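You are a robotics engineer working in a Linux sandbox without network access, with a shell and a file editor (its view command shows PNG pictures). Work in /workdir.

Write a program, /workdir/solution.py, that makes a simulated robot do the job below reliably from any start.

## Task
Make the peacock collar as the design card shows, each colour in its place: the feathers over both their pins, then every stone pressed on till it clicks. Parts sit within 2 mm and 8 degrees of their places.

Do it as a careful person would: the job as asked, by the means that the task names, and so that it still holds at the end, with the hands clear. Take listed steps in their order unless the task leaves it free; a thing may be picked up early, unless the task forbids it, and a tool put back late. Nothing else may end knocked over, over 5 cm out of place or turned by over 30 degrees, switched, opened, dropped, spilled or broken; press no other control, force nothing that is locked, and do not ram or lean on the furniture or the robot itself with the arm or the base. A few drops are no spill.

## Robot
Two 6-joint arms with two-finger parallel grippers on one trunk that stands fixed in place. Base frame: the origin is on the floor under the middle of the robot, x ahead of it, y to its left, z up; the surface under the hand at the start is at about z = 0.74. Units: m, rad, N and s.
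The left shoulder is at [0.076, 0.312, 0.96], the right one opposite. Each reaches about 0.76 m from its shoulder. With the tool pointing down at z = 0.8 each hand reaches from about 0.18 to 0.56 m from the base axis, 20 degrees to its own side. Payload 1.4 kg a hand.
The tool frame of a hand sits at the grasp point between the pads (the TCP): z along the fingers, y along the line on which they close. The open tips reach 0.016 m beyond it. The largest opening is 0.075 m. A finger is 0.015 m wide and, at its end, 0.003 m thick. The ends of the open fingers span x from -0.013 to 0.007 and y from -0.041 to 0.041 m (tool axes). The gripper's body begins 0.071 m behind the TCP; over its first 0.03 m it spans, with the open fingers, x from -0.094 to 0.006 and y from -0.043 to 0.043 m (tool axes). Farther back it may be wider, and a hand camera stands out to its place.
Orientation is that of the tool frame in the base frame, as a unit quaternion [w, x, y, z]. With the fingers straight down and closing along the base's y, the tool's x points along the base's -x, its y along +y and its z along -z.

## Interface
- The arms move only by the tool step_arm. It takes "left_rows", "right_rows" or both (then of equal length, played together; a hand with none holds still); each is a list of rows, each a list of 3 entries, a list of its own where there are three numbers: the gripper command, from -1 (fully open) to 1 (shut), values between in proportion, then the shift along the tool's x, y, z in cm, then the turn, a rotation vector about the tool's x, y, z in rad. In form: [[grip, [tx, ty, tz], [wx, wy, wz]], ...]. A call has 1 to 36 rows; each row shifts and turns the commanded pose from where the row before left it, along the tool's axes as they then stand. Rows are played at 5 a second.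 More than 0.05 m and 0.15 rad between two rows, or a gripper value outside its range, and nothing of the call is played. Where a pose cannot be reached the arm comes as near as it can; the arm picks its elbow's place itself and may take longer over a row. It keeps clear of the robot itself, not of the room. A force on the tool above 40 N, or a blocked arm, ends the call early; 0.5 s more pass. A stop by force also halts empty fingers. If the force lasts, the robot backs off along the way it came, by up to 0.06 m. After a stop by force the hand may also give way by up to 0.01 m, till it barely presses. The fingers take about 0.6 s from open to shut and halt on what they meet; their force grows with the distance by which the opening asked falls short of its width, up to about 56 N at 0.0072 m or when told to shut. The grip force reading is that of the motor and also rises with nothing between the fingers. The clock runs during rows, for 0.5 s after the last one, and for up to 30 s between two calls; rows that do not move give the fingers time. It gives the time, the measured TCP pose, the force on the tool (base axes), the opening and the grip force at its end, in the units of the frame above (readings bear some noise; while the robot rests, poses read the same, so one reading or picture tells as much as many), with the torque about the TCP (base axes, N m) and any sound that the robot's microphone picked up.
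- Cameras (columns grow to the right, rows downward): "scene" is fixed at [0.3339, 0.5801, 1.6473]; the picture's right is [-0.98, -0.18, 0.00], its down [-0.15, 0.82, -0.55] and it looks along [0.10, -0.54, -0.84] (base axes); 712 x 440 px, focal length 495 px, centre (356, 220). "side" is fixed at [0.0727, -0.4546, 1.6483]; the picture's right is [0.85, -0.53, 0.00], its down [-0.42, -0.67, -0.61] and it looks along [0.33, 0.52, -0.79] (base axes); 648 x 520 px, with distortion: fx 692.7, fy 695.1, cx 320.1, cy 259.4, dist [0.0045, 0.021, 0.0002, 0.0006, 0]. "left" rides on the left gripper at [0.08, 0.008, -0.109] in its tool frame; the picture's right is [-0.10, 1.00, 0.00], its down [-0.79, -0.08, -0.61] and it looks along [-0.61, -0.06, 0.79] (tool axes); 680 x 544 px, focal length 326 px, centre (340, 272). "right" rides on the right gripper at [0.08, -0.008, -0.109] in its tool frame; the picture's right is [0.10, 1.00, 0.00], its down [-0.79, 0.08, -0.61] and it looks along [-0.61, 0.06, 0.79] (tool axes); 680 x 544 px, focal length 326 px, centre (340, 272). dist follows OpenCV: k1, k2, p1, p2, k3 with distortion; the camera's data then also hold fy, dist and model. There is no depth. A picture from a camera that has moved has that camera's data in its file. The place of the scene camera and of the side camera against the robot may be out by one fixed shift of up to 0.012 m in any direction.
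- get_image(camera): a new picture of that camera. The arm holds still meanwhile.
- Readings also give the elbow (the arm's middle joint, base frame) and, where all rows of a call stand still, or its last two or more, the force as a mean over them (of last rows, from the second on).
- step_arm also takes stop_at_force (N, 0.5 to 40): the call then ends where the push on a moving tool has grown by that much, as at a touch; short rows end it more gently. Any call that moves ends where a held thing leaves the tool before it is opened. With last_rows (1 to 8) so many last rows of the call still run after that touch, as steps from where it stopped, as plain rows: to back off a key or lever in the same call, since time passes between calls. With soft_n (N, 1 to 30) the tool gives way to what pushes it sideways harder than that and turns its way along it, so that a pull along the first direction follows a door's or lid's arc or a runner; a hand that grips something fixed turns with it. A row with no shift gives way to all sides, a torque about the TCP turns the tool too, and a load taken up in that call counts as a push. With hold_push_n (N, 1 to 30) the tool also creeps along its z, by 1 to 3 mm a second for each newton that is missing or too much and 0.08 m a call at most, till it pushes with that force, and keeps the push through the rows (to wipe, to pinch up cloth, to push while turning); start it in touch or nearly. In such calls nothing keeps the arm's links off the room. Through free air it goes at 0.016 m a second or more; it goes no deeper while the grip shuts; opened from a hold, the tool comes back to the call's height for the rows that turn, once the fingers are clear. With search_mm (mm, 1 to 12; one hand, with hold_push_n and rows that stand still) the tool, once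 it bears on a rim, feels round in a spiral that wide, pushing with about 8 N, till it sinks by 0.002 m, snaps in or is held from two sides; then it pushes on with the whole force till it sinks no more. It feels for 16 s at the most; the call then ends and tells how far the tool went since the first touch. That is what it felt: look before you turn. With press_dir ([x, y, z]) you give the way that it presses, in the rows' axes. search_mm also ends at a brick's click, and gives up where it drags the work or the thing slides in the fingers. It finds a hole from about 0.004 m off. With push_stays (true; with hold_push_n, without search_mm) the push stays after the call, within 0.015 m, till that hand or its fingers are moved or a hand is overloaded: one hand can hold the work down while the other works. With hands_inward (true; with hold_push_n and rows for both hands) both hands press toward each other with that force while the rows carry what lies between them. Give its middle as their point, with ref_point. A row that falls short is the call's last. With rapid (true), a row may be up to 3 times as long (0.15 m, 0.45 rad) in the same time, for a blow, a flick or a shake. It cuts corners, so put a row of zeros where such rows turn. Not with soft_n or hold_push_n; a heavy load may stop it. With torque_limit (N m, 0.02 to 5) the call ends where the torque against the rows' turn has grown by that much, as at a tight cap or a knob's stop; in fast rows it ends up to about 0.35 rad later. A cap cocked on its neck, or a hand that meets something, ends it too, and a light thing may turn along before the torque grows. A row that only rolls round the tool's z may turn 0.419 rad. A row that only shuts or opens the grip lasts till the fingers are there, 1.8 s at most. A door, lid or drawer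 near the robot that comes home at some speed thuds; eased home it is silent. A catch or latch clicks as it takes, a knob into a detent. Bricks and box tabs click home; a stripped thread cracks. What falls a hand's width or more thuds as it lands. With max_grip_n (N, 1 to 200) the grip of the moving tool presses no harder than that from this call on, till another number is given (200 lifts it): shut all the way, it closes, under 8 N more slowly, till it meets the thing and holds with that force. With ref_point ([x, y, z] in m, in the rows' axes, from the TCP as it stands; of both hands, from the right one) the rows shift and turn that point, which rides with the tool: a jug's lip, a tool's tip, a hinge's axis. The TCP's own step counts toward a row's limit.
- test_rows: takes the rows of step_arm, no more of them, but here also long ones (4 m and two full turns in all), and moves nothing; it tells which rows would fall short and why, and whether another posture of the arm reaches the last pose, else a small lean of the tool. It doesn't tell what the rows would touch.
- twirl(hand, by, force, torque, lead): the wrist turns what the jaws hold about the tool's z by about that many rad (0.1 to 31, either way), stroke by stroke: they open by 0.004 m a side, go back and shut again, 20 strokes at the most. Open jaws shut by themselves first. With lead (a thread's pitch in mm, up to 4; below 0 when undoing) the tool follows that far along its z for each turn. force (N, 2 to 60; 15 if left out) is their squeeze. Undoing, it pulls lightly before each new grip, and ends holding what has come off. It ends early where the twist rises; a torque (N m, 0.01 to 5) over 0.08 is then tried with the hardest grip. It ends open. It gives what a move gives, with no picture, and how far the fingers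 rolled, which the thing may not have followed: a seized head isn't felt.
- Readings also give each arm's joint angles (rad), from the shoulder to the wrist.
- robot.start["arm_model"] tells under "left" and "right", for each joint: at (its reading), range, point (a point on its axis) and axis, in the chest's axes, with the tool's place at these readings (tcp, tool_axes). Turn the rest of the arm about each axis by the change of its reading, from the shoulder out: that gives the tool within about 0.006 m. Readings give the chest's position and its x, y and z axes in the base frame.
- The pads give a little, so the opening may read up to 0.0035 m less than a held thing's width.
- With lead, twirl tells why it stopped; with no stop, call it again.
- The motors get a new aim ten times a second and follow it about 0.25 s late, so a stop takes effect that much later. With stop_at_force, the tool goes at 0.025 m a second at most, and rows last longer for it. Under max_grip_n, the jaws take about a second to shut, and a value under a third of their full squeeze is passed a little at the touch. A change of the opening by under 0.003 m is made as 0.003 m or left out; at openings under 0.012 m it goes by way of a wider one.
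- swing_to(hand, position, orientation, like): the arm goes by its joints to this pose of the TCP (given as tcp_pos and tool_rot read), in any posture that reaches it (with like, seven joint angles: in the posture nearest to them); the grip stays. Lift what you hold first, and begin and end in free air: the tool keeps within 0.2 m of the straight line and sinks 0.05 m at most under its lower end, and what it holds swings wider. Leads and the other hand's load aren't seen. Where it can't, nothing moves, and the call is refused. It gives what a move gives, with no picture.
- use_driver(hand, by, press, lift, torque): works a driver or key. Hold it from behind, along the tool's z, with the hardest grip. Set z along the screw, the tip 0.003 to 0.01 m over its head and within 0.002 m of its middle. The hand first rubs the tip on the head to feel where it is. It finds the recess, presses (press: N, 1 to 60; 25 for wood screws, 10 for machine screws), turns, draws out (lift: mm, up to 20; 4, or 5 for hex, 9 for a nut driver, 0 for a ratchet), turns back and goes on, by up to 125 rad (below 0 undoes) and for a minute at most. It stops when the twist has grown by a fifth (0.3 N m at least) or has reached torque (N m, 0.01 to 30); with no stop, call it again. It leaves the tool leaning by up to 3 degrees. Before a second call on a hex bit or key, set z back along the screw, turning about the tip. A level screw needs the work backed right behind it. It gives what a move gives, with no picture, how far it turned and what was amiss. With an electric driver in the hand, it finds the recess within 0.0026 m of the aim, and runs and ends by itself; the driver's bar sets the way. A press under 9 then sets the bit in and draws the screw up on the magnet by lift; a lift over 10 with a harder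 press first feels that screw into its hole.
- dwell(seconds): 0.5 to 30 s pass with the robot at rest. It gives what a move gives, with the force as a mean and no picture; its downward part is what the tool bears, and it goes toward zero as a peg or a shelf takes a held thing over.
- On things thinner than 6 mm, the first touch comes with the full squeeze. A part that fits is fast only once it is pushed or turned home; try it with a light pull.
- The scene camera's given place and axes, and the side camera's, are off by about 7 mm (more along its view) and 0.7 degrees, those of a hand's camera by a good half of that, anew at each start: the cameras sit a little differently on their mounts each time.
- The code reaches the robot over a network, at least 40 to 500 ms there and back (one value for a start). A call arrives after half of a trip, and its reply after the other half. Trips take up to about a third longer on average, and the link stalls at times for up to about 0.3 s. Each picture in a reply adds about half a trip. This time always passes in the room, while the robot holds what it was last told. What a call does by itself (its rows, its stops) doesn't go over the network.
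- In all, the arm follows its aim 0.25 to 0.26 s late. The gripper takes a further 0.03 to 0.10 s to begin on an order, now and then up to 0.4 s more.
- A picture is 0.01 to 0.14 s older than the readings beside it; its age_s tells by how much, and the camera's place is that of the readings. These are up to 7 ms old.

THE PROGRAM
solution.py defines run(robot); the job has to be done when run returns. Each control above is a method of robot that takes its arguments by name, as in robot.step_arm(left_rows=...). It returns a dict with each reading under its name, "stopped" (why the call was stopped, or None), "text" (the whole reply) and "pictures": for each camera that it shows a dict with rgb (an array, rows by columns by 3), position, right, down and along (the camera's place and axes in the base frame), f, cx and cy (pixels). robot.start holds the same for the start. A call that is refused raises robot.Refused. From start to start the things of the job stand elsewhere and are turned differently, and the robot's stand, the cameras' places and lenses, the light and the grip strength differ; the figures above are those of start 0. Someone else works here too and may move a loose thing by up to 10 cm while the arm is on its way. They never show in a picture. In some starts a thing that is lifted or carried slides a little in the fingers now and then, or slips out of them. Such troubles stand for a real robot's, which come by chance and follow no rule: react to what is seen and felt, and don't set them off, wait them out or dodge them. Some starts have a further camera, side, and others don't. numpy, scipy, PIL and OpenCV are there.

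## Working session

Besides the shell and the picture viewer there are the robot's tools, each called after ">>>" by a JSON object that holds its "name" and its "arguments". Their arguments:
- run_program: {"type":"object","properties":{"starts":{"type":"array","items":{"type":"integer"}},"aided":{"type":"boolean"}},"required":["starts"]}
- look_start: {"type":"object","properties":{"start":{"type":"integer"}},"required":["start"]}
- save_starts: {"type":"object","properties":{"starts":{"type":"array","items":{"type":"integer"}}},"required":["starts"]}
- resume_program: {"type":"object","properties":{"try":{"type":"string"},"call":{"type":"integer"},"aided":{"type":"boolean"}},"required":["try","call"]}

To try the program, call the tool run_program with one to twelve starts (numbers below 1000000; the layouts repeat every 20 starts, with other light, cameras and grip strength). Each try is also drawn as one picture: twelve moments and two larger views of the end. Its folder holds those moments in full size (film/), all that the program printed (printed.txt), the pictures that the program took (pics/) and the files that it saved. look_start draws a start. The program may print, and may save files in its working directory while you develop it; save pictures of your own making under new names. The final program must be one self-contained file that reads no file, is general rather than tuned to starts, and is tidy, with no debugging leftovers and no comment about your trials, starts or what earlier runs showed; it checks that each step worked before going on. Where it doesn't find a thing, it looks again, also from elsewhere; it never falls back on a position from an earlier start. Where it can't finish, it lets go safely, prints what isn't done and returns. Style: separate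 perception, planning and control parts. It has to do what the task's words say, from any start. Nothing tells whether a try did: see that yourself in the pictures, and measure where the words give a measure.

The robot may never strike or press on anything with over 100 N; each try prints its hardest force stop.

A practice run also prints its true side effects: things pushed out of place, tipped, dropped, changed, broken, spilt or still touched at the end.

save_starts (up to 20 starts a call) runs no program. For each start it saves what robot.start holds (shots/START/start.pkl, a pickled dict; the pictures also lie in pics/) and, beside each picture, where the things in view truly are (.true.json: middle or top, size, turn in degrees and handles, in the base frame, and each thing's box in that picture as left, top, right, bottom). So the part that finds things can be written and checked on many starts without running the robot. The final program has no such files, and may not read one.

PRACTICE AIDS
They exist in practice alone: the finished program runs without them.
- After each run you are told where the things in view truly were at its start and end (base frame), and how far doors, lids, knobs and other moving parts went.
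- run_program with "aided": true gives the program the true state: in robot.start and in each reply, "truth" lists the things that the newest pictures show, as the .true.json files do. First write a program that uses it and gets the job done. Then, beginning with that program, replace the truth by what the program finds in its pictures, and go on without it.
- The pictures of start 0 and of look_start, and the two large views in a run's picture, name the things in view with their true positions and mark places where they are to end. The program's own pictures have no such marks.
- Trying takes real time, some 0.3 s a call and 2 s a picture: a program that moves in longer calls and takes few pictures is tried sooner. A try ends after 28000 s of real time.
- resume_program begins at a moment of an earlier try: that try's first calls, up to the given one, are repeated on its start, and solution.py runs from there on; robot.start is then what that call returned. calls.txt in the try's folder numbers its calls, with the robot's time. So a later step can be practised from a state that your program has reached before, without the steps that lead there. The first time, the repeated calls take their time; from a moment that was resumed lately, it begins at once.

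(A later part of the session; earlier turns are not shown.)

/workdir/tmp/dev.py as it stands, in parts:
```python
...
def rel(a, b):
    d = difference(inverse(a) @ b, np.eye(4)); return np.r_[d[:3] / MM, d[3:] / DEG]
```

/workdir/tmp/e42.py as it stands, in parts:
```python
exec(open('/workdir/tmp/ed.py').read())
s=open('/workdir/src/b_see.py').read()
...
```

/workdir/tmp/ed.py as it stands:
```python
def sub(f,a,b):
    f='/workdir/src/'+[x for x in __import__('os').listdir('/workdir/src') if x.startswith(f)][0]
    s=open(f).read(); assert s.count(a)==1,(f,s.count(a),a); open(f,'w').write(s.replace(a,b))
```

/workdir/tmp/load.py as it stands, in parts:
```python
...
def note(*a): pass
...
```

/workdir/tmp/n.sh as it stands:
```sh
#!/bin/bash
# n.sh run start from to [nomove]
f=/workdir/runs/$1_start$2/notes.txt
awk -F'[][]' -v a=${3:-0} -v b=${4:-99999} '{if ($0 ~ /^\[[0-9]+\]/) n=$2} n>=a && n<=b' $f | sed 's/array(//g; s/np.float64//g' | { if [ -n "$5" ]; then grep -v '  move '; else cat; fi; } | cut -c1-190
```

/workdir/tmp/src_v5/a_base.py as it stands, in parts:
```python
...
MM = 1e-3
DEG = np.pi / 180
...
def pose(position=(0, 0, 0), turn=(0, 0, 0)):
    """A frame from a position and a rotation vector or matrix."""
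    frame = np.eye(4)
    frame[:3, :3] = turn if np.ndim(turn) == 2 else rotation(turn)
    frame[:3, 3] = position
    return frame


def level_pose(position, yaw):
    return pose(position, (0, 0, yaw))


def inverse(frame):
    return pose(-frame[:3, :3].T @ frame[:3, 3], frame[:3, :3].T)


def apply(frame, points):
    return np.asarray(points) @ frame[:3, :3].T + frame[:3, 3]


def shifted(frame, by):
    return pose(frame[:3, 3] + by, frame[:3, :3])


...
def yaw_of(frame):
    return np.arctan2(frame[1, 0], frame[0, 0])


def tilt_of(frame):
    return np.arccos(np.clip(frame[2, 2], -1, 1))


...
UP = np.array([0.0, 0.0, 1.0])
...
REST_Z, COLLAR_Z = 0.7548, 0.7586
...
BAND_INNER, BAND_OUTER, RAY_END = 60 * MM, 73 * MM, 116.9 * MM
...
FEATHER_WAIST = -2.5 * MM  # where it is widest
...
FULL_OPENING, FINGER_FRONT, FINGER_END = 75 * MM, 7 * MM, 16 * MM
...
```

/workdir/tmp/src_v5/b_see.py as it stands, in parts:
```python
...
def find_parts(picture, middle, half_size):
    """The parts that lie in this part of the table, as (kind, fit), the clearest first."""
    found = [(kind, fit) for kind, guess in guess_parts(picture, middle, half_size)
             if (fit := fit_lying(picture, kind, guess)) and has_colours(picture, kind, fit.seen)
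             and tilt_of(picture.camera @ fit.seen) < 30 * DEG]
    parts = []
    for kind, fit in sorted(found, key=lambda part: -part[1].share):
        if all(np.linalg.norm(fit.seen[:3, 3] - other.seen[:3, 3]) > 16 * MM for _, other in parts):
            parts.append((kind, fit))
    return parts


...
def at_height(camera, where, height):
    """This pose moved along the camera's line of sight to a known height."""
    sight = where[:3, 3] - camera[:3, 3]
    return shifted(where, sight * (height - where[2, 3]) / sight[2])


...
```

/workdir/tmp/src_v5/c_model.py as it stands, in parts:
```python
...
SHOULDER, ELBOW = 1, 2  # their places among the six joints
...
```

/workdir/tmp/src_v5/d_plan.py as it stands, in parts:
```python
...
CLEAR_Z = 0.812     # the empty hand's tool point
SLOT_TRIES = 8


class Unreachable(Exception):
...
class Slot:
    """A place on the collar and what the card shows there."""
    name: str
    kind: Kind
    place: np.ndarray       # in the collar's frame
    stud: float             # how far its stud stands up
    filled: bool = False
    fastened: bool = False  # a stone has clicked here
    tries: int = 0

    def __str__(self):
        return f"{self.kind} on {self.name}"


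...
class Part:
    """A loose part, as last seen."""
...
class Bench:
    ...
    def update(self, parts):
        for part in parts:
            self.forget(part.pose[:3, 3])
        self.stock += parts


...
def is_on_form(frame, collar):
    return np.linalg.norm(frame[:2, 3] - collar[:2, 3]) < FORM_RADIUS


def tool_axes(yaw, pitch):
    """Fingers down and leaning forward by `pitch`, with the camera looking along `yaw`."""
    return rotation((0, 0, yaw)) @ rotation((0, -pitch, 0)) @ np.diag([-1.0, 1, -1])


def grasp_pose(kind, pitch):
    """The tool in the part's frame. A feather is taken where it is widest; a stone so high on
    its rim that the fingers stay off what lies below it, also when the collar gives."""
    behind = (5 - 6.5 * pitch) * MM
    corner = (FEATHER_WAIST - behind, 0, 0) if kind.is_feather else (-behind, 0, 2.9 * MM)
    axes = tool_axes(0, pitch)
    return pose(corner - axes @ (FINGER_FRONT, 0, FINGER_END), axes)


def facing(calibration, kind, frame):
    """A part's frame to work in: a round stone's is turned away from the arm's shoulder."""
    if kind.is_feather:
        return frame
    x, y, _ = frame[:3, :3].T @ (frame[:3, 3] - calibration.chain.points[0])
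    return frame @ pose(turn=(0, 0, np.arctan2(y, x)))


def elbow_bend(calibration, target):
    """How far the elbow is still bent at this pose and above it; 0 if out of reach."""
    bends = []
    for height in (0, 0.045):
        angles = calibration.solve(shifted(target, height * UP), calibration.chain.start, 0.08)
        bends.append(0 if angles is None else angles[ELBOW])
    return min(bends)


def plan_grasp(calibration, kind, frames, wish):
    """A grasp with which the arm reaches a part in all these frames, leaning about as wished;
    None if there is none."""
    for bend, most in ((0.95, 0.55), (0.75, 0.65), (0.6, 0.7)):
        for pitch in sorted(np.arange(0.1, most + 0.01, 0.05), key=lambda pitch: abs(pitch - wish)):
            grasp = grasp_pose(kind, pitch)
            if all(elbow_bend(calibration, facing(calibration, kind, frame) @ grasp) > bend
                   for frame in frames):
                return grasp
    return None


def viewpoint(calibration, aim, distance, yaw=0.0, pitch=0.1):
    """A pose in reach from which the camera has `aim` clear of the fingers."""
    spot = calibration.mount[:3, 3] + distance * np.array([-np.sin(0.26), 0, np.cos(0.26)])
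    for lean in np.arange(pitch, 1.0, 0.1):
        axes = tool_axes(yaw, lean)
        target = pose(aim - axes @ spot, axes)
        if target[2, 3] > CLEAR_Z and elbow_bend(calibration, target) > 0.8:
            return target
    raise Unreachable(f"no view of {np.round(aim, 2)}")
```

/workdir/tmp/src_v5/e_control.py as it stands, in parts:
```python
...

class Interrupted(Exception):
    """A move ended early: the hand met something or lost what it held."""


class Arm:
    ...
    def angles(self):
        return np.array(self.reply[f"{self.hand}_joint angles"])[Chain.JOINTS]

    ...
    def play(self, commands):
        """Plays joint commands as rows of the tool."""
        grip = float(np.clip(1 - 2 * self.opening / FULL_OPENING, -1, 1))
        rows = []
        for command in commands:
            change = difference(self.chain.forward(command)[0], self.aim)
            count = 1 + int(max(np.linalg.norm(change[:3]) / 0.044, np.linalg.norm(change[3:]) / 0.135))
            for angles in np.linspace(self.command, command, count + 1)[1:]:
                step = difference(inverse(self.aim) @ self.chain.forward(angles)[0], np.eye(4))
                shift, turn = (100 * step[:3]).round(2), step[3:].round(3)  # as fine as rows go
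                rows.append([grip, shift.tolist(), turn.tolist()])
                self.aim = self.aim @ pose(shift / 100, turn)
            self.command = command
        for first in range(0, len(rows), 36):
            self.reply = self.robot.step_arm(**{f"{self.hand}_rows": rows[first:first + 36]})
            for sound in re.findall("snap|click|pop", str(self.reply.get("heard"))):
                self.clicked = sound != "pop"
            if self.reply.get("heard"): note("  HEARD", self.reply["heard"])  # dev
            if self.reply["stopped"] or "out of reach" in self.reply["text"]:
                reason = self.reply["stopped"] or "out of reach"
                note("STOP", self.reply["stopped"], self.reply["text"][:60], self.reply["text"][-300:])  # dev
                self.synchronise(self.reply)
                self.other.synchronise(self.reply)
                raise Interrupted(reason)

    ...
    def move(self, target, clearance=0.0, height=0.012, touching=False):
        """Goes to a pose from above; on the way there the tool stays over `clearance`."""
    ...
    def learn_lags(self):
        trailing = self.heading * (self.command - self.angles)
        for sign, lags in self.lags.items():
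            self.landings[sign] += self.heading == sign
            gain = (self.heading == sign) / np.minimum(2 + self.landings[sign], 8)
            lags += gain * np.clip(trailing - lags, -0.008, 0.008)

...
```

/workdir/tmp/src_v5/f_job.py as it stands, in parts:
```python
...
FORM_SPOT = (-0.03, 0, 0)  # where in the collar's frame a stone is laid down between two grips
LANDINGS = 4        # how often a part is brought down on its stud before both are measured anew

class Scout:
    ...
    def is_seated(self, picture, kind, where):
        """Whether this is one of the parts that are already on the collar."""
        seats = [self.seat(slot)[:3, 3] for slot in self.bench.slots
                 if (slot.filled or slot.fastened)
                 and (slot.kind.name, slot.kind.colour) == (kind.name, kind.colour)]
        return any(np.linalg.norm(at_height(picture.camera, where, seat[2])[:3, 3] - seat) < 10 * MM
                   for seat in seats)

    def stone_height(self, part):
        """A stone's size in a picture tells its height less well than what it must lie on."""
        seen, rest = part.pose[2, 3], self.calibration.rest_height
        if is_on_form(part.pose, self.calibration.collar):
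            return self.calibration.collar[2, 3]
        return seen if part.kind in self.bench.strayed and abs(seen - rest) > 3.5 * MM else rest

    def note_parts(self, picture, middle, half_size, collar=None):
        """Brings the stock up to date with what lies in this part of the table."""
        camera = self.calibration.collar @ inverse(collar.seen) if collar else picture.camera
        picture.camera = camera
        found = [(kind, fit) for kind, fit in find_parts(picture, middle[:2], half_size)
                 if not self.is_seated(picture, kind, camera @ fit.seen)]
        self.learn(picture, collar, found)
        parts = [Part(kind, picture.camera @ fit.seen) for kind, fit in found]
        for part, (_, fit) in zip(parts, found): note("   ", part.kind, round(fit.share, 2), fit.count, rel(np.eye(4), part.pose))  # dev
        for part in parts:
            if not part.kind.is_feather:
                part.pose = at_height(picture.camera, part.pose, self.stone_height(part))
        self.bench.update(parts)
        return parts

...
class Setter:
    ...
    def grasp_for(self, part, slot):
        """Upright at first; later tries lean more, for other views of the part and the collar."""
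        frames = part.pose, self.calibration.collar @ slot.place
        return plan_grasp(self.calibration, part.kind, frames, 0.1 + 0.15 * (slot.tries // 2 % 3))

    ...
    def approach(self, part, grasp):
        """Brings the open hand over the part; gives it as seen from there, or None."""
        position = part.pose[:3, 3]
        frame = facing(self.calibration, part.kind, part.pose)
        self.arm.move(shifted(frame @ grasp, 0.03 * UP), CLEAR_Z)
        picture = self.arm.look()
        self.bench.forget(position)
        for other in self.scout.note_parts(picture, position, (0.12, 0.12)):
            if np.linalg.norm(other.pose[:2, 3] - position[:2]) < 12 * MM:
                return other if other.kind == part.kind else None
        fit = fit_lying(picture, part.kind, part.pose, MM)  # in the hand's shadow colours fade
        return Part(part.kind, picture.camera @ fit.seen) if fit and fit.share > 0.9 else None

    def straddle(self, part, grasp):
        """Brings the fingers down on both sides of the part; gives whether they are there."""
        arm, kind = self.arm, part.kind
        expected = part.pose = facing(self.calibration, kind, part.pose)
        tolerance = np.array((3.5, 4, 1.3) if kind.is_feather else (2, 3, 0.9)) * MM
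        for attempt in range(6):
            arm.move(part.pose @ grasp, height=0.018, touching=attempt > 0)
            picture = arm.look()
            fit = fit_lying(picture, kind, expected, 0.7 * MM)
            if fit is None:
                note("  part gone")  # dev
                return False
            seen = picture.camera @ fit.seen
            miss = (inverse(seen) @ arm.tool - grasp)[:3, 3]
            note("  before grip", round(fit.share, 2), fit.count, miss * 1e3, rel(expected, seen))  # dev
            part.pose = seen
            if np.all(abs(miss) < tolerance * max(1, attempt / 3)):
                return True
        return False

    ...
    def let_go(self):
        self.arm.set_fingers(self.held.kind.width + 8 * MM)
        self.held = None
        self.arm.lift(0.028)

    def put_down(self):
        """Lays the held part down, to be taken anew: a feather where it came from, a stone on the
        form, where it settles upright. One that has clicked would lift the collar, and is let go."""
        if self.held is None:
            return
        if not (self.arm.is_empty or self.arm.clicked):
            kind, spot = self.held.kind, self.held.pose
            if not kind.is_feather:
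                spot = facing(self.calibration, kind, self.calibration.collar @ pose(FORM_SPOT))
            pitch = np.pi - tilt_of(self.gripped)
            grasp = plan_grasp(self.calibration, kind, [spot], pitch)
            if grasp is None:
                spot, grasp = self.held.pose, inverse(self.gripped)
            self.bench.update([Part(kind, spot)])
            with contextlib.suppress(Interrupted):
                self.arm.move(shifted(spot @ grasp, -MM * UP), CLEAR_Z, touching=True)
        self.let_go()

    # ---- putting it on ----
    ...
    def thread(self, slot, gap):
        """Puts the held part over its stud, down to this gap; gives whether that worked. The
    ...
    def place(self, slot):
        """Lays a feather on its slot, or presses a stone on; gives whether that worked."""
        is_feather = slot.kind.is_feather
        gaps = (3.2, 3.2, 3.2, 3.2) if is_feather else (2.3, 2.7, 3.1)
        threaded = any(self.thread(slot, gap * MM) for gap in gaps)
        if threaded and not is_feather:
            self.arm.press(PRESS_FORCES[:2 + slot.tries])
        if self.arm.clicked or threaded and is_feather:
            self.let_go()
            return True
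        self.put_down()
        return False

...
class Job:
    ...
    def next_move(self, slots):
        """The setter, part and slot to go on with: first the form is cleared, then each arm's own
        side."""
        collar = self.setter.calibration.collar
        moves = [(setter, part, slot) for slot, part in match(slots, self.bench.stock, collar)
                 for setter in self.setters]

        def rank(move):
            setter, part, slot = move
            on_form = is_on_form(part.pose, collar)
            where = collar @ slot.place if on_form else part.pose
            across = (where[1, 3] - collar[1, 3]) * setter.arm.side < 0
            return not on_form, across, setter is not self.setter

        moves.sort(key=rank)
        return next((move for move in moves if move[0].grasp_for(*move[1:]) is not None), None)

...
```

```bash
cd /workdir && tmp/n.sh 023 0 180 240 x | cut -c1-150; echo; tmp/n.sh 023 2 60 140 x | cut -c1-150 | head -70
```

```text
[181]   held (1.0, 92, [ 0.6,  0.1,  0.2, -0.1,  0.1,  1.3])) (1.0, 92, [ 0.6,  0.1,  0.3, -0.1,  0.2,  1.3]))
[181]   no collar
[181]   no collar
[183] found collar right 0.9810874704491725 415 [497.1  36.6 758.    0.    0.    0.1] [105.6 100.7  93.8]
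[185]   held (1.0, 92, [-0.,  0.,  0.,  0.,  0., -0.])) (1.0, 92, [-0.,  0.,  0.,  0.,  0., -0.]))
[185]   no collar
[185]   no collar
[187] found collar right 0.9811764705882353 417 [496.8  36.8 758.    0.    0.    0.1] [105.  100.7  94.4]
[187] INTERRUPTED the collar is not clear to see
[194]   collar 0.97 347 [-1.3  0.8 -0.9  0.   0.1  0.1]
[194]     purple feather 1.0 92 [ 514.7 -211.5  753.7   -0.     0.1   -0.5]
[194]    -> False
[194] == right purple feather on ray 9 try 2 from [ 514.7 -211.5  753.7]
[196]     purple feather 1.0 92 [ 513.5 -211.4  753.6   -0.2    0.1   -0.6]
[198]   before grip 1.0 92 [-0.2  0.2 -0.4] [ 0.1 -0.1  0.2 -0.1 -0.  -0.1]
[200]   width 0.0255 56.1 [0.3 0.  0.4 0.  0.  0. ] pitch 0.25 elbow 1.431
[203]   held (1.0, 92, [ 0. ,  0. , -0. , -0.1, -0.1, -0.6])) (1.0, 92, [ 0. ,  0. , -0. , -0.1, -0.1, -0.6]))
[203]   no collar
[203]   no collar
[205] found collar right 0.9810874704491725 415 [497.1  36.8 757.9   0.    0.    0.1] [105.  100.7  94.4]
[207]   held (1.0, 92, [-0.1, -0. ,  0.1, -0.1,  0.1, -0. ])) (1.0, 92, [-0.2, -0. ,  0.1, -0.1,  0.1, -0. ]))
[207]   no collar
[207]   no collar
[209] found collar right 0.9787234042553191 414 [497.3  36.1 757.8   0.    0.    0.1] [105.4  99.8  94.8]
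[209] INTERRUPTED the collar is not clear to see
[216]   collar 0.98 350 [-1.   1.4 -0.1  0.1 -0.   0.2]
[216]     purple feather 0.99 91 [ 514.3 -211.6  754.    -0.1    0.1   -1.3]
[216]    -> False
[216] == right purple feather on ray 9 try 3 from [ 514.3 -211.6  754. ]
[218]     purple feather 1.0 92 [ 512.7 -211.2  753.2   -0.1    0.1   -1.4]
[220]   before grip 1.0 92 [-0.6  0.2  0.4] [-0.1  0.3 -0.2 -0.2  0.  -0. ]
[222]   width 0.0255 56.3 [ 0.1  0.  -1.3  0.   0.   0. ] pitch 0.25 elbow 1.44
[225]   held (1.0, 92, [ 1.3,  0.1,  0.9, -0. , -0.2, -0.4])) (1.0, 92, [ 0.9,  0.1,  1.2, -0. , -0. , -0.4]))
[225]   no collar
[225]   no collar
[227] found collar right 0.9764705882352941 415 [496.8  36.  757.7   0.    0.    0.1] [104.8 100.4  94.8]
[229]   held (1.0, 92, [ 0., -0., -0., -0.,  0.,  0.])) (1.0, 92, [ 0., -0., -0., -0.,  0.,  0.]))
[229]   no collar
[229]   no collar
[231] found collar right 0.9811320754716981 416 [496.8  36.1 757.7   0.    0.    0.1] [105.4  99.8  94.8]
[231] INTERRUPTED the collar is not clear to see
[238]   collar 0.98 353 [-1.3  1.5 -0.6  0.   0.1  0.1]
[238]     purple feather 0.99 91 [ 515.4 -212.4  753.3   -0.1    0.1   -1.6]
[238]    -> False
[238] == right purple feather on ray 9 try 4 from [ 515.4 -212.4  753.3]
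[240]     purple feather 1.0 92 [ 514.  -211.7  752.9   -0.2    0.2   -1.7]

[61]   collar 0.99 402 [-0.3 -0.4 -0.1  0.  -0.  -0. ]
[61]     green feather 1.0 92 [533.6 201.8 753.9  -0.    0.    2.2]
[61]     green stone 1.0 59 [444.7 251.2 754.4  -0.2   0.2   0. ]
[61]     blue stone 1.0 27 [391.5 198.9 755.5   0.3   0.4   0. ]
[61]     blue stone 1.0 59 [446.6 201.7 754.    0.1   0.1   0. ]
[61]     green feather 0.95 87 [454.3  94.3 753.1  -2.    0.9 -66.4]
[61]    -> False
[61] == left green feather on ray 2 try 2 from [533.6 201.8 753.9]
[63]     green feather 1.0 92 [533.  203.3 753.5   0.1   0.1   2.1]
[65]   before grip 1.0 92 [ 0.2 -0.1  1. ] [-0.4 -0.4  0.1  0.1 -0.1 -0.1]
[67]   width 0.0256 50.9 [-0.3  0.  -1.7  0.   0.   0. ] pitch 0.25 elbow 1.278
[70]   held (1.0, 92, [0.2, 0. , 0. , 0.2, 0.2, 0.2])) (1.0, 92, [0.2, 0. , 0.1, 0.2, 0.2, 0.2]))
[70]   collar 0.95 183 [-0.  -0.6  0.9 -0.1  0.1 -0. ]
[72]   held (1.0, 92, [ 0. , -0. , -0. ,  0. ,  0.1,  0. ])) (1.0, 92, [ 0. , -0. , -0. ,  0. ,  0.1,  0. ]))
[72]   collar 0.95 162 [ 0.6 -1.  -0.4 -0.  -0.1 -0.3]
[72]   PART-SLOT [ 0.4  0.3  5.6  0.2 -0.1  0.5] lead [0. 0.]
[74]   held (1.0, 92, [ 0. , -0. ,  0. , -0.1, -0. , -0. ])) (1.0, 92, [ 0. , -0. ,  0.1, -0.1, -0. , -0. ]))
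[74]   collar 0.95 183 [-1.2  0.3 -1.2  0.   0.1  0.4]
[74]   PART-SLOT [ 1.4  3.1 10.8  0.1 -0.2 -0.4] lead [-0.2 -0.1]
[76]   held (1.0, 92, [ 0. ,  0. , -0. ,  0.1, -0. , -0. ])) (1.0, 92, [ 0. ,  0. , -0. ,  0.1, -0. , -0. ]))
[76]   collar 0.95 161 [-1.   0.6 -1.3  0.1  0.2  0.4]
[76]   PART-SLOT [ 0.2  0.   5.8  0.5 -0.3 -0.3] lead [-0.7 -1.2]
[78]   held (1.0, 92, [-0.1, -0. ,  0.1, -0.1,  0. ,  0. ])) (1.0, 92, [-0.1, -0. ,  0.1, -0.1,  0. ,  0. ]))
[78]   collar 0.94 169 [-0.9  0.6 -1.5  0.1  0.1  0.5]
[78]   PART-SLOT [ 0.4  0.4  9.8  0.3 -0.2 -0.4] lead [-0.7 -1.2]
[80]   held (1.0, 92, [ 0.1,  0. , -0. ,  0.1, -0.1, -0. ])) (1.0, 92, [ 0.1,  0. , -0.1,  0.1, -0.1, -0. ]))
[80]   collar 0.95 190 [-1.7  0.2 -0.9  0.1  0.2  0.5]
[82]   held (1.0, 92, [-0.1, -0. ,  0.1, -0. ,  0.1, -0. ])) (1.0, 92, [-0.1, -0. ,  0.1, -0. ,  0.1, -0. ]))
[82]   collar 0.93 171 [ 0.8  0.9 -0.3 -0.  -0.1  0.2]
[82]   PART-SLOT [ 0.7  0.7 10.   0.   0.   0. ] lead [0. 0.]
[84]   held (1.0, 92, [ 0. ,  0. ,  0. ,  0. , -0.1,  0. ])) (1.0, 92, [ 0. ,  0. ,  0. ,  0. , -0.1,  0. ]))
[84]   collar 0.94 162 [ 1.1  0.7 -0.4  0.  -0.   0.2]
[84]   PART-SLOT [ 0.1  0.2  5.9  0.2 -0.4 -0.1] lead [-0.3 -0.3]
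[86]   held (1.0, 92, [-0.,  0.,  0., -0., -0., -0.])) (1.0, 92, [-0.,  0.,  0., -0., -0., -0.]))
[86]   collar 0.95 160 [ 1.6  0.8  0.7 -0.  -0.2  0.3]
[86]   PART-SLOT [-0.4  0.1  5.7  0.3 -0.4 -0. ] lead [-0.4 -0.4]
[88]   held (1.0, 92, [ 0. , -0. , -0. , -0. , -0.1,  0. ])) (1.0, 92, [ 0. , -0. , -0. , -0. , -0.1,  0. ]))
[88]   collar 0.95 162 [ 0.1  0.1 -0.1  0.1  0.   0.1]
[88]   PART-SLOT [ 0.2  0.1  5.7  0.3 -0.1 -0.1] lead [-0.3 -0.4]
[90]   held (1.0, 92, [ 0.,  0., -0., -0., -0., -0.])) (1.0, 92, [ 0.,  0., -0., -0., -0., -0.]))
[90]   collar 0.96 176 [ 1.1  0.4  1.1 -0.  -0.2  0.3]
[92]   held (1.0, 92, [-0. , -0. ,  0.1, -0.1, -0. ,  0. ])) (1.0, 92, [-0.1, -0. ,  0.1, -0.1, -0. ,  0. ]))
[92]   collar 0.95 180 [-0.  -0.3 -0.7 -0.   0.   0.2]
[92]   PART-SLOT [ 1.1  2.3 10.9  0.5 -0.3  0.1] lead [0. 0.]
[94]   held (1.0, 92, [-0. ,  0. ,  0.1,  0. , -0.1, -0. ])) (1.0, 92, [-0. ,  0. ,  0.1,  0. , -0.1, -0. ]))
[94]   collar 0.96 177 [-0.3 -0.2 -0.9  0.1  0.   0.1]
[94]   PART-SLOT [ 0.4  1.5 10.8  0.2 -0.3  0. ] lead [-0.5 -1.2]
[96]   held (1.0, 92, [ 0. , -0. , -0. , -0.1,  0. , -0. ])) (1.0, 92, [ 0. , -0. , -0. , -0.1,  0. , -0. ]))
[96]   collar 0.95 158 [-1.  -0.8 -0.6  0.   0.1 -0. ]
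[96]   PART-SLOT [-0.4 -0.1  5.9  0.4 -0.3 -0.1] lead [-0.7 -1.7]
[98]   held (1.0, 92, [-0.,  0.,  0.,  0., -0.,  0.])) (1.0, 92, [-0.1,  0. ,  0. ,  0. ,  0. ,  0. ]))
[98]   collar 0.96 161 [-1.1 -0.  -1.1  0.   0.1  0.4]
[98]   PART-SLOT [ 0.2  0.2  5.8  0.1 -0.2 -0.1] lead [-0.6 -1.6]
[100]   held (1.0, 92, [ 0.,  0., -0.,  0., -0.,  0.])) (1.0, 92, [ 0., -0., -0.,  0., -0.,  0.]))
[100]   collar 0.95 191 [-1.2 -0.3 -0.3  0.1  0.1  0.3]
[102]   held (1.0, 92, [ 0.1, -0. , -0. , -0. , -0.2,  0. ])) (1.0, 92, [ 0.1, -0. , -0. , -0. , -0.2,  0. ]))
[102]   collar 0.96 164 [ 0.3 -0.3 -0.6 -0.  -0.  -0.1]
[102]   PART-SLOT [ 0.3  0.2  5.7  0.3 -0.4  0.1] lead [0. 0.]
[104]   held (1.0, 92, [-0.,  0.,  0.,  0.,  0., -0.])) (1.0, 92, [-0.1,  0. ,  0.1,  0. ,  0. , -0. ]))
[104]   collar 0.95 162 [ 0.4 -0.3 -0.7  0.   0.  -0. ]
[104]   PART-SLOT [ 0.1  0.2  5.8  0.6 -0.5  0. ] lead [-0.2 -0.1]
[106]   held (1.0, 92, [ 0. , -0. , -0. , -0. , -0.1, -0. ])) (1.0, 92, [ 0.1, -0. , -0. , -0. , -0.1, -0. ]))
[106]   collar 0.95 162 [ 0.7 -1.1 -0.1 -0.1 -0.   0.1]
[106]   PART-SLOT [ 0.3  0.2  5.8  0.1 -0.6 -0.1] lead [-0.2 -0.1]
[108]   held (1.0, 92, [ 0. ,  0. ,  0. , -0. , -0.1, -0. ])) (1.0, 92, [ 0. ,  0. ,  0. , -0. , -0.1, -0. ]))
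[108]   collar 0.94 160 [ 0.4 -0.4 -0.8 -0.  -0.1  0.3]
[108]   PART-SLOT [-0.6  0.2  9.6  0.1 -0.3 -0.4] lead [-0.2 -0.2]
[112]    -> False
[112] == left green feather on ray 2 try 3 from [532.6 202.9 753.6]
[114]     green feather 1.0 92 [532.6 203.3 754.6   0.2   0.1   2.3]
```

```bash
cd /workdir && cat tmp/show2.py; cat tmp/t55.py; cat tmp/load.py
```

```text
exec(open('/workdir/tmp/load.py').read())
# show2.py "run:start/n,n run:start/n" [scale cx cy H W cols]
a=[float(x) for x in sys.argv[2:]]
S,cx,cy,H,W,cols=a+[4,345,235,55,60,3][len(a):]
ims=[]
for g in sys.argv[1].split():
    r,ns=g.split('/');L=runlog(r)
    for n in map(int,ns.split(',')):
        e=L[n-1];im=crop(Picture(shot(e)),(cx if e['h']=='left' else 680-cx,cy),int(H),S,W=int(W));im=(255*(im/255.)**0.8).astype(np.uint8);cv2.putText(im,f'{r}/{n}',(3,16),0,0.5,(0,255,255),1);ims.append(im)
grid(ims,int(cols))
exec(open('/workdir/tmp/load.py').read())
import re
# the picture right after each drop (gripper view)
ims=[]
for run in sys.argv[1:]:
    L=runlog(run);t=open('/workdir/runs/'+run.replace(':','_start')+'/notes.txt').read()
    for m in re.finditer(r'\[(\d+)\] INTERRUPTED dropped',t):
        n=int(m[1]);pics=[e for e in L[n:] if e['name']=='get_image'][:2]
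        e=pics[1];im=crop(Picture(shot(e)),(340,170),170,0.55,W=280);ims.append(label(im,f"{run[4:]}/{e['n']}"))
grid(ims,6)
import sys,glob,pickle,os;sys.path.insert(0,'/workdir/tmp')
for _f in sorted(glob.glob('/workdir/src/[a-e]_*.py')): exec(compile(open(_f).read(),_f,'exec'))
from plot import panel,grid
np.set_printoptions(suppress=True,linewidth=200,precision=2)
def crop(pic,c,H,S,pts=(),W=None):
    W=W or H;u=np.round(c).astype(int)
    im=cv2.getRectSubPix(np.clip(pic.rgb[:,:,::-1],0,255).astype(np.uint8),(2*W+1,2*H+1),(float(u[0]),float(u[1])))
    im=cv2.resize(im,None,fx=S,fy=S,interpolation=cv2.INTER_CUBIC if S>1 else cv2.INTER_AREA)
    for P,col in pts:
        for p in P: cv2.circle(im,tuple(int(v) for v in np.clip(((p-u+[W,H]+.5)*S-.5).round(),-999,9999)),1,col,-1)
    return im
import json
def note(*a): pass
def runlog(run):
    """log entries with pictures attached and the latest readings"""
    d=glob.glob(f'/workdir/runs/{run}_*' if ':' not in run else '/workdir/runs/'+run.replace(':','_start'))[0];L=pickle.load(open(d+'/log.pkl','rb'))
    fs=sorted([f for f in glob.glob(d+'/pics/*.png') if not os.path.basename(f).startswith('000_')],key=lambda f:int(os.path.basename(f).split('_')[0]));k=0;last=None
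    for i,e in enumerate(L):
        e['n']=i+1
        if e['name']=='get_image':
            e['h']=e['args']['camera'];e['file']=fs[k] if k<len(fs) else None;k+=1;e['last']=last
        elif 'left_tcp_pos' in e['r']: last=e['r']
    return L
def shot(e): return dict(e['pic'][e['h']],rgb=cv2.imread(e['file'])[:,:,::-1])
def rel(a,b):
    d=difference(inverse(a)@b,np.eye(4));return np.r_[d[:3]/MM,d[3:]/DEG]
def database(*names):
    for name in names:
        L=runlog(name)
        for d in pickle.load(open(f'/workdir/tmp/db/{name}.pkl','rb')):
            d['run']=name;d['e']=L[d['n']-1];d['id']=f"{name}/{d['n']}";yield d
def picture_of(d):
    p=Picture(shot(d['e']));p.camera=d['camera'];p.hidden=p.covered(gripper_outlines(p,d['mount'],d['width']));return p
ALL='011:3 012:0 012:1 012:2 012:4 012:5 016:21'.split()
def label(im,t): cv2.putText(im,t,(3,14),0,0.45,(0,255,255),1);return im
def bright(im): return (255*(im/255.)**0.6).astype(np.uint8)
_G={}
def gains_of(run,hand):
    if (run,hand) not in _G:
        s=[]
        for d in database(run):
            c=[c for c in d['collars'] if c['seen'] is not None]
            if d['hand']==hand and c and len(s)<3:
                p=Picture(shot(d['e']));s.append(p.board_colour(c[0]['seen']))
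        s=np.sum(s,0);g=np.array([1.07,1,0.95])/s;_G[run,hand]=g/g.mean()
    return _G[run,hand]
def picture_of(d):
    p=Picture(shot(d['e']),d['gains'] if 'gains' in d else gains_of(d['run'],d['hand']));p.camera=d['camera'];p.hidden=p.covered(gripper_outlines(p,d['mount'],d['width']));return p
R18=['018:%d'%s for s in range(26,38)]
```

```bash
cd /workdir && grep -h "card \[" runs/022_start47/notes.txt; python3 - <<'E'
import re,glob,numpy as np,pickle
F=[];T=[]
for f in glob.glob('/workdir/runs/022_start*/log.pkl'):
    L=pickle.load(open(f,'rb'))
    for e in L:
        k=e.get('keep',{})
        if 'dq' in k and e['name']=='step_arm':
            (T if k['touching'] else F).append(np.linalg.norm(e['r'][k['hand']+'_ft_force']))
print(len(F),np.percentile(F,[10,50,75,90,95,99,100]).round(1));print(len(T),np.percentile(T,[10,50,75,90,95,99,100]).round(1))
E
grep -h "STOP" runs/023_start*/notes.txt | cut -c1-420 | head
```

```text
[11] card ['purple feather', 'green feather', 'teal feather', 'green feather', 'large blue feather', 'green feather', 'teal feather', 'green feather', 'purple feather', 'orange stone', 'blue stone', 'orange stone', 'blue stone', 'green stone', 'blue stone', 'orange stone', 'blue stone', 'orange stone', 'teal stone', 'teal stone']
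984 [0.5 1.  1.3 1.6 1.8 2.2 3.8]
370 [ 0.9  4.   6.3  8.1  8.6  9.7 10.3]
[67] STOP dropped at row 0 of 16 time_s: 111.1
[147] STOP dropped at row 10 of 15 time_s: 220.4
[164] STOP dropped at row 12 of 17 time_s: 243.2
[394] STOP dropped at row 5 of 13 time_s: 680.9
[449] STOP dropped at row 5 of 14 time_s: 746.7
[554] STOP dropped at row 5 of 13 time_s: 886.7
[588] STOP dropped at row 9 of 14 time_s: 929.4
[97] STOP dropped at row 6 of 14 time_s: 160.1
[115] STOP dropped at row 5 of 13 time_s: 188.7
[265] STOP dropped at row 5 of 13 time_s: 419.8
```

```bash
cd /workdir && python3 - <<'E'
exec(open('tmp/ed.py').read())
# perception
sub('b','tilt_of(picture.camera @ fit.seen) < 30 * DEG]','tilt_of(picture.camera @ fit.seen) < 45 * DEG]')
# planning
sub('d','SLOT_TRIES = 8\n','MOST_BEND = 2.5     # rad; an elbow bent further brings the hand against the robot\'s body\nSLOT_TRIES = 10\n')
sub('d','''    kind: Kind
    pose: np.ndarray

''','''    kind: Kind
    pose: np.ndarray
    astray: bool = False    # it has fallen, and may lean on something

''')
sub('d','''def tool_axes(yaw, pitch):''','''def is_astray(frame, collar):
    """Whether a part at this pose lies neither on a rest nor flat on the form."""
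    shift = frame[:3, 3] - collar[:3, 3]
    on_rest = (np.linalg.norm(shift[:2]) > RAY_END + 30 * MM
               and abs(shift[2] + COLLAR_Z - REST_Z) < 3.5 * MM)
    return tilt_of(frame) > 6 * DEG or not (on_rest or is_on_form(frame, collar))


def form_spot(part, collar):
    """Where on the form a part is laid down between two grips."""
    x = -0.01 if part.kind.is_feather else -0.03
    return level_pose(apply(collar, (x, 0, 0)), yaw_of(part.pose))


def tool_axes(yaw, pitch):''')
sub('d','''    behind = (5 - 6.5 * pitch) * MM
    corner = (FEATHER_WAIST - behind, 0, 0) if kind.is_feather else (-behind, 0, 2.9 * MM)
    axes = tool_axes(0, pitch)
    return pose(corner - axes @ (FINGER_FRONT, 0, FINGER_END), axes)
''','''    middle = (FEATHER_WAIST, 0, 0) if kind.is_feather else (0, 0, 2.9 * MM)
    corner = middle + np.array([6.5 * pitch - 5, 0, 11 * max(-pitch, 0)]) * MM
    axes = tool_axes(0, pitch)
    return pose(corner - axes @ (FINGER_FRONT, 0, FINGER_END), axes)
''')
sub('d','''    """A part's frame to work in: a round stone's is turned away from the arm's shoulder."""
    if kind.is_feather:
        return frame
    x, y, _ = frame[:3, :3].T @ (frame[:3, 3] - calibration.chain.points[0])
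    return frame @ pose(turn=(0, 0, np.arctan2(y, x)))
''','''    """A level frame to work in, as low as the part's lower edge. A round stone's is turned away
    from the arm's shoulder."""
    x, y, _ = frame[:3, 0] if kind.is_feather else frame[:3, 3] - calibration.chain.points[0]
    dip = kind.width / 2 * np.sin(tilt_of(frame))
    return level_pose(frame[:3, 3] - dip * UP, np.arctan2(y, x))
''')
sub('d','''        bends.append(0 if angles is None else angles[ELBOW])''','''        bends.append(0 if angles is None or angles[ELBOW] > MOST_BEND else angles[ELBOW])''')
sub('d','''def plan_grasp(calibration, kind, frames, wish):
    """A grasp with which the arm reaches a part in all these frames, leaning about as wished;
    None if there is none."""
    for bend, most in ((0.95, 0.55), (0.75, 0.65), (0.6, 0.7)):
        for pitch in sorted(np.arange(0.1, most + 0.01, 0.05), key=lambda pitch: abs(pitch - wish)):
            grasp = grasp_pose(kind, pitch)
            if all(elbow_bend(calibration, facing(calibration, kind, frame) @ grasp) > bend
                   for frame in frames):
                return grasp
    return None
''','''def leans(least, most, wish):
    return sorted(np.arange(least, most + 0.01, 0.05), key=lambda pitch: abs(pitch - wish))


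def plan_grasp(calibration, kind, frames, wish, offset=pose()):
    """A grasp with which the arm reaches a part in all these frames, leaning about as wished;
    None if there is none."""
    for bend, least, most in ((0.95, 0.1, 0.55), (0.75, 0.1, 0.65), (0.6, 0.1, 0.7), (0.6, -0.2, 0.05)):
        for pitch in leans(least, most, wish):
            grasp = offset @ grasp_pose(kind, pitch)
            if all(elbow_bend(calibration, facing(calibration, kind, frame) @ grasp) > bend
                   for frame in frames):
                return grasp
    return None


def choose_grasp(calibration, part, slot):
    """Upright at first; later tries lean more, for other views of the part and the collar. A
    stone astray is taken lower, and from another side each time, as a rim may be in the way."""
    collar, wish = calibration.collar, 0.1 + 0.15 * (slot.tries // 2 % 3)
    if not part.astray:
        return plan_grasp(calibration, part.kind, (part.pose, collar @ slot.place), wish)
    if part.kind.is_feather:
        return plan_grasp(calibration, part.kind, (part.pose, form_spot(part, collar)), 0.1)
    grasps = (plan_grasp(calibration, part.kind, [part.pose], 0.1, level_pose(-2 * MM * UP, turn))
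              for turn in np.roll((0, 75, -75, 40, -40), 1 - slot.tries) * DEG)
    return next((grasp for grasp in grasps if grasp is not None), None)
''')
sub('d','''    for lean in np.arange(pitch, 1.0, 0.1):
''','''    for lean in (*np.arange(pitch, 1.0, 0.1), pitch - 0.15, pitch - 0.3):
''')
E
grep -n "grasp_for\|touching\|FORM_SPOT\|stone_height" src/*.py tmp/x32.py
```

```text
src/e_control.py:186:    def move(self, target, clearance=0.0, height=0.012, touching=False):
src/e_control.py:199:        keep(dq=self.angles - landing[-1], q=landing[-1], lag=self.lag(), touching=touching, hand=self.hand, travel=landing[-1] - landing[2])  # dev
src/e_control.py:200:        if not touching:
src/f_job.py:7:FORM_SPOT = (-0.03, 0, 0)  # where in the collar's frame a stone is laid down between two grips
src/f_job.py:115:    def stone_height(self, part):
src/f_job.py:133:                part.pose = at_height(picture.camera, part.pose, self.stone_height(part))
src/f_job.py:199:    def grasp_for(self, part, slot):
src/f_job.py:225:            arm.move(part.pose @ grasp, height=0.018, touching=attempt > 0)
src/f_job.py:243:        part = self.approach(part, self.grasp_for(part, slot))
src/f_job.py:244:        grasp = self.grasp_for(part, slot) if part else None
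src/f_job.py:273:                spot = facing(self.calibration, kind, self.calibration.collar @ pose(FORM_SPOT))
src/f_job.py:280:                self.arm.move(shifted(spot @ grasp, -MM * UP), CLEAR_Z, touching=True)
src/f_job.py:312:                      height=slot.stud + 8 * MM, touching=True)
src/f_job.py:411:        return next((move for move in moves if move[0].grasp_for(*move[1:]) is not None), None)
```

```bash
cd /workdir && grep -h -A14 "STOP" runs/02[0-3]_start*/notes.txt | grep -i "body\|reach" | cut -c1-400 | head -5; python3 - <<'E'
exec(open('tmp/ed.py').read())
sub('d','np.roll((0, 75, -75, 40, -40), 1 - slot.tries)','np.roll((0, 75, -75, 40, -40), 2 - slot.tries)')
# control
sub('e','''class Interrupted(Exception):''','''class Interrupted(Exception):''')
sub('e','''                reason = self.reply["stopped"] or "out of reach"
''','''                reason = self.reply["stopped"]
''')
sub('e','''                raise Interrupted(reason)''','''                raise Interrupted(reason) if reason else Unreachable("a pose is out of reach")''')
sub('e','''    def move(self, target, clearance=0.0, height=0.012, touching=False):''','''    def move(self, target, clearance=0.0, height=0.012, touching=False):''')
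sub('e','''        if not touching:
            self.learn_lags()''','''        if not touching and self.push < 2.5:
            self.learn_lags()''')
# job
sub('f','''FORM_SPOT = (-0.03, 0, 0)  # where in the collar's frame a stone is laid down between two grips
LANDINGS = 4        # how''','''LANDINGS = 4  # how''')
sub('f','''                 if (slot.filled or slot.fastened)
                 and (slot.kind.name, slot.kind.colour) == (kind.name, kind.colour)]''','''                 if (slot.filled or slot.fastened) and slot.kind.colour == kind.colour]''')
sub('f','''    def stone_height(self, part):
        """A stone's size in a picture tells its height less well than what it must lie on."""
        seen, rest = part.pose[2, 3], self.calibration.rest_height
        if is_on_form(part.pose, self.calibration.collar):
            return self.calibration.collar[2, 3]
        return seen if part.kind in self.bench.strayed and abs(seen - rest) > 3.5 * MM else rest
''','''    def part_at(self, picture, kind, fit):
        """A stone's size in a picture tells its height less well than what it must lie on."""
        where, collar = picture.camera @ fit.seen, self.calibration.collar
        astray = kind in self.bench.strayed and is_astray(where, collar)
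        if not (astray or kind.is_feather):
            height = collar[2, 3] if is_on_form(where, collar) else self.calibration.rest_height
            where = pose(at_height(picture.camera, where, height)[:3, 3])
        return Part(kind, where, astray)
''')
sub('f','''        parts = [Part(kind, picture.camera @ fit.seen) for kind, fit in found]
        for part, (_, fit) in zip(parts, found): note("   ", part.kind, round(fit.share, 2), fit.count, rel(np.eye(4), part.pose))  # dev
        for part in parts:
            if not part.kind.is_feather:
                part.pose = at_height(picture.camera, part.pose, self.stone_height(part))
''','''        parts = [self.part_at(picture, kind, fit) for kind, fit in found]
        for part, (_, fit) in zip(parts, found): note("   ", part.kind, round(fit.share, 2), fit.count, rel(np.eye(4), picture.camera @ fit.seen), "ASTRAY" * bool(part.astray))  # dev
''')
sub('f','''    def grasp_for(self, part, slot):
        """Upright at first; later tries lean more, for other views of the part and the collar."""
        frames = part.pose, self.calibration.collar @ slot.place
        return plan_grasp(self.calibration, part.kind, frames, 0.1 + 0.15 * (slot.tries // 2 % 3))

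''','')
sub('f','''        return Part(part.kind, picture.camera @ fit.seen) if fit and fit.share > 0.9 else None''','''        return replace(part, pose=picture.camera @ fit.seen) if fit and fit.share > 0.9 else None''')
sub('f','''        arm, kind = self.arm, part.kind
        expected = part.pose = facing(self.calibration, kind, part.pose)
        tolerance = np.array((3.5, 4, 1.3) if kind.is_feather else (2, 3, 0.9)) * MM
        for attempt in range(6):
            arm.move(part.pose @ grasp, height=0.018, touching=attempt > 0)
''','''        arm, kind, expected = self.arm, part.kind, part.pose
        tolerance = (3, 3, 5) if part.astray else (3.5, 4, 1.3) if kind.is_feather else (2, 3, 0.9)
        for attempt in range(2 if part.astray else 6):
            arm.move(facing(self.calibration, kind, part.pose) @ grasp, height=0.018)
''')
sub('f','''            seen = picture.camera @ fit.seen
            miss = (inverse(seen) @ arm.tool - grasp)[:3, 3]
            note("  before grip", round(fit.share, 2), fit.count, miss * 1e3, rel(expected, seen))  # dev
            part.pose = seen
            if np.all(abs(miss) < tolerance * max(1, attempt / 3)):''','''            part.pose = picture.camera @ fit.seen
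            miss = (inverse(facing(self.calibration, kind, part.pose)) @ arm.tool - grasp)[:3, 3]
            note("  before grip", round(fit.share, 2), fit.count, miss * 1e3, rel(expected, part.pose), "F", round(arm.push, 1))  # dev
            if np.all(abs(miss) < np.multiply(tolerance, max(1, attempt / 3) * MM)):''')
sub('f','''        part = self.approach(part, self.grasp_for(part, slot))
        grasp = self.grasp_for(part, slot) if part else None
''','''        part = self.approach(part, choose_grasp(self.calibration, part, slot))
        grasp = choose_grasp(self.calibration, part, slot) if part else None
        if part and part.astray:  # there may be little room beside it
            arm.opening = kind.width + (11, 6)[slot.tries % 2] * MM
''')
sub('f','''        """Lays the held part down, to be taken anew: a feather where it came from, a stone on the
        form, where it settles upright. One that has clicked would lift the collar, and is let go."""
        if self.held is None:
            return
        if not (self.arm.is_empty or self.arm.clicked):
            kind, spot = self.held.kind, self.held.pose
            if not kind.is_feather:
                spot = facing(self.calibration, kind, self.calibration.collar @ pose(FORM_SPOT))
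            pitch = np.pi - tilt_of(self.gripped)
            grasp = plan_grasp(self.calibration, kind, [spot], pitch)
            if grasp is None:
                spot, grasp = self.held.pose, inverse(self.gripped)
            self.bench.update([Part(kind, spot)])
            with contextlib.suppress(Interrupted):
                self.arm.move(shifted(spot @ grasp, -MM * UP), CLEAR_Z, touching=True)
        self.let_go()
''','''        """Lays the held part down, to be taken anew: a feather on its rest, anything else on the
        form, where it settles level. A stone that has clicked would lift the collar, so it stays."""
        if self.held is None:
            return
        if not (self.arm.is_empty or self.arm.clicked):
            kind, spot = self.held.kind, self.held.pose
            if self.held.astray or not kind.is_feather:
                spot = form_spot(self.held, self.calibration.collar)
            grasp = plan_grasp(self.calibration, kind, [spot], np.pi - tilt_of(self.gripped))
            if grasp is None:
                spot, grasp = self.held.pose, inverse(self.gripped)
            self.bench.update([Part(kind, spot)])
            with contextlib.suppress(Interrupted, Unreachable):
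                self.arm.move(shifted(facing(self.calibration, kind, spot) @ grasp, -MM * UP),
                              CLEAR_Z, touching=True)
        self.let_go()
''')
sub('f','''        threaded = any(self.thread(slot, gap * MM) for gap in gaps)''','''        threaded = not self.held.astray and any(self.thread(slot, gap * MM) for gap in gaps)''')
sub('f','''        """The setter, part and slot to go on with: first the form is cleared, then each arm's own
        side."""''','''        """The setter, part and slot to go on with: first what lies on the form or astray, then
        each arm's own side."""''')
sub('f','''            return not on_form, across, setter is not self.setter

        moves.sort(key=rank)
        return next((move for move in moves if move[0].grasp_for(*move[1:]) is not None), None)''','''            return not on_form, not part.astray, across, setter is not self.setter

        return next(((setter, part, slot) for setter, part, slot in sorted(moves, key=rank)
                     if choose_grasp(setter.calibration, part, slot) is not None), None)''')
E
./build.sh tmp/x32.py; grep -n "def transfer" -A22 src/f_job.py
```

```text
[337] INTERRUPTED out of reach
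[345] INTERRUPTED out of reach
[353] INTERRUPTED out of reach
[361] INTERRUPTED out of reach
left_to ut of reach, approached as far as the arm can: row 2 (row 2: the arm would meet the robot's body; short by 0.012 m and 0.017 rad)
341:    def transfer(self, part, slot):
342-        """One try at filling a slot with this part."""
343-        arm = self.arm
344-        slot.tries += 1
345-        note("==", arm.hand, slot, "try", slot.tries, "from", part.pose[:3, 3] * 1e3)  # dev
346-        arm.clicked, spot = False, None
347-        try:
348-            slot.filled = self.pick(part, slot) and self.place(slot)
349-        except (Interrupted, Unreachable) as trouble:
350-            note("INTERRUPTED", trouble)  # dev
351-            arm.look()  # dev
352-            slot.filled, spot = arm.clicked, arm.tool[:3, 3]
353-            self.put_down()
354-        slot.fastened |= arm.clicked
355-        if not slot.filled:
356-            self.bench.strayed.add(part.kind)
357-        if spot is not None:
358-            self.scout.survey(spot, 0.22)
359-        note("   ->", slot.filled)  # dev
360-
361-
362-class Job:
363-    """The order of the work. One arm works at a time; the other one is parked."""
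```

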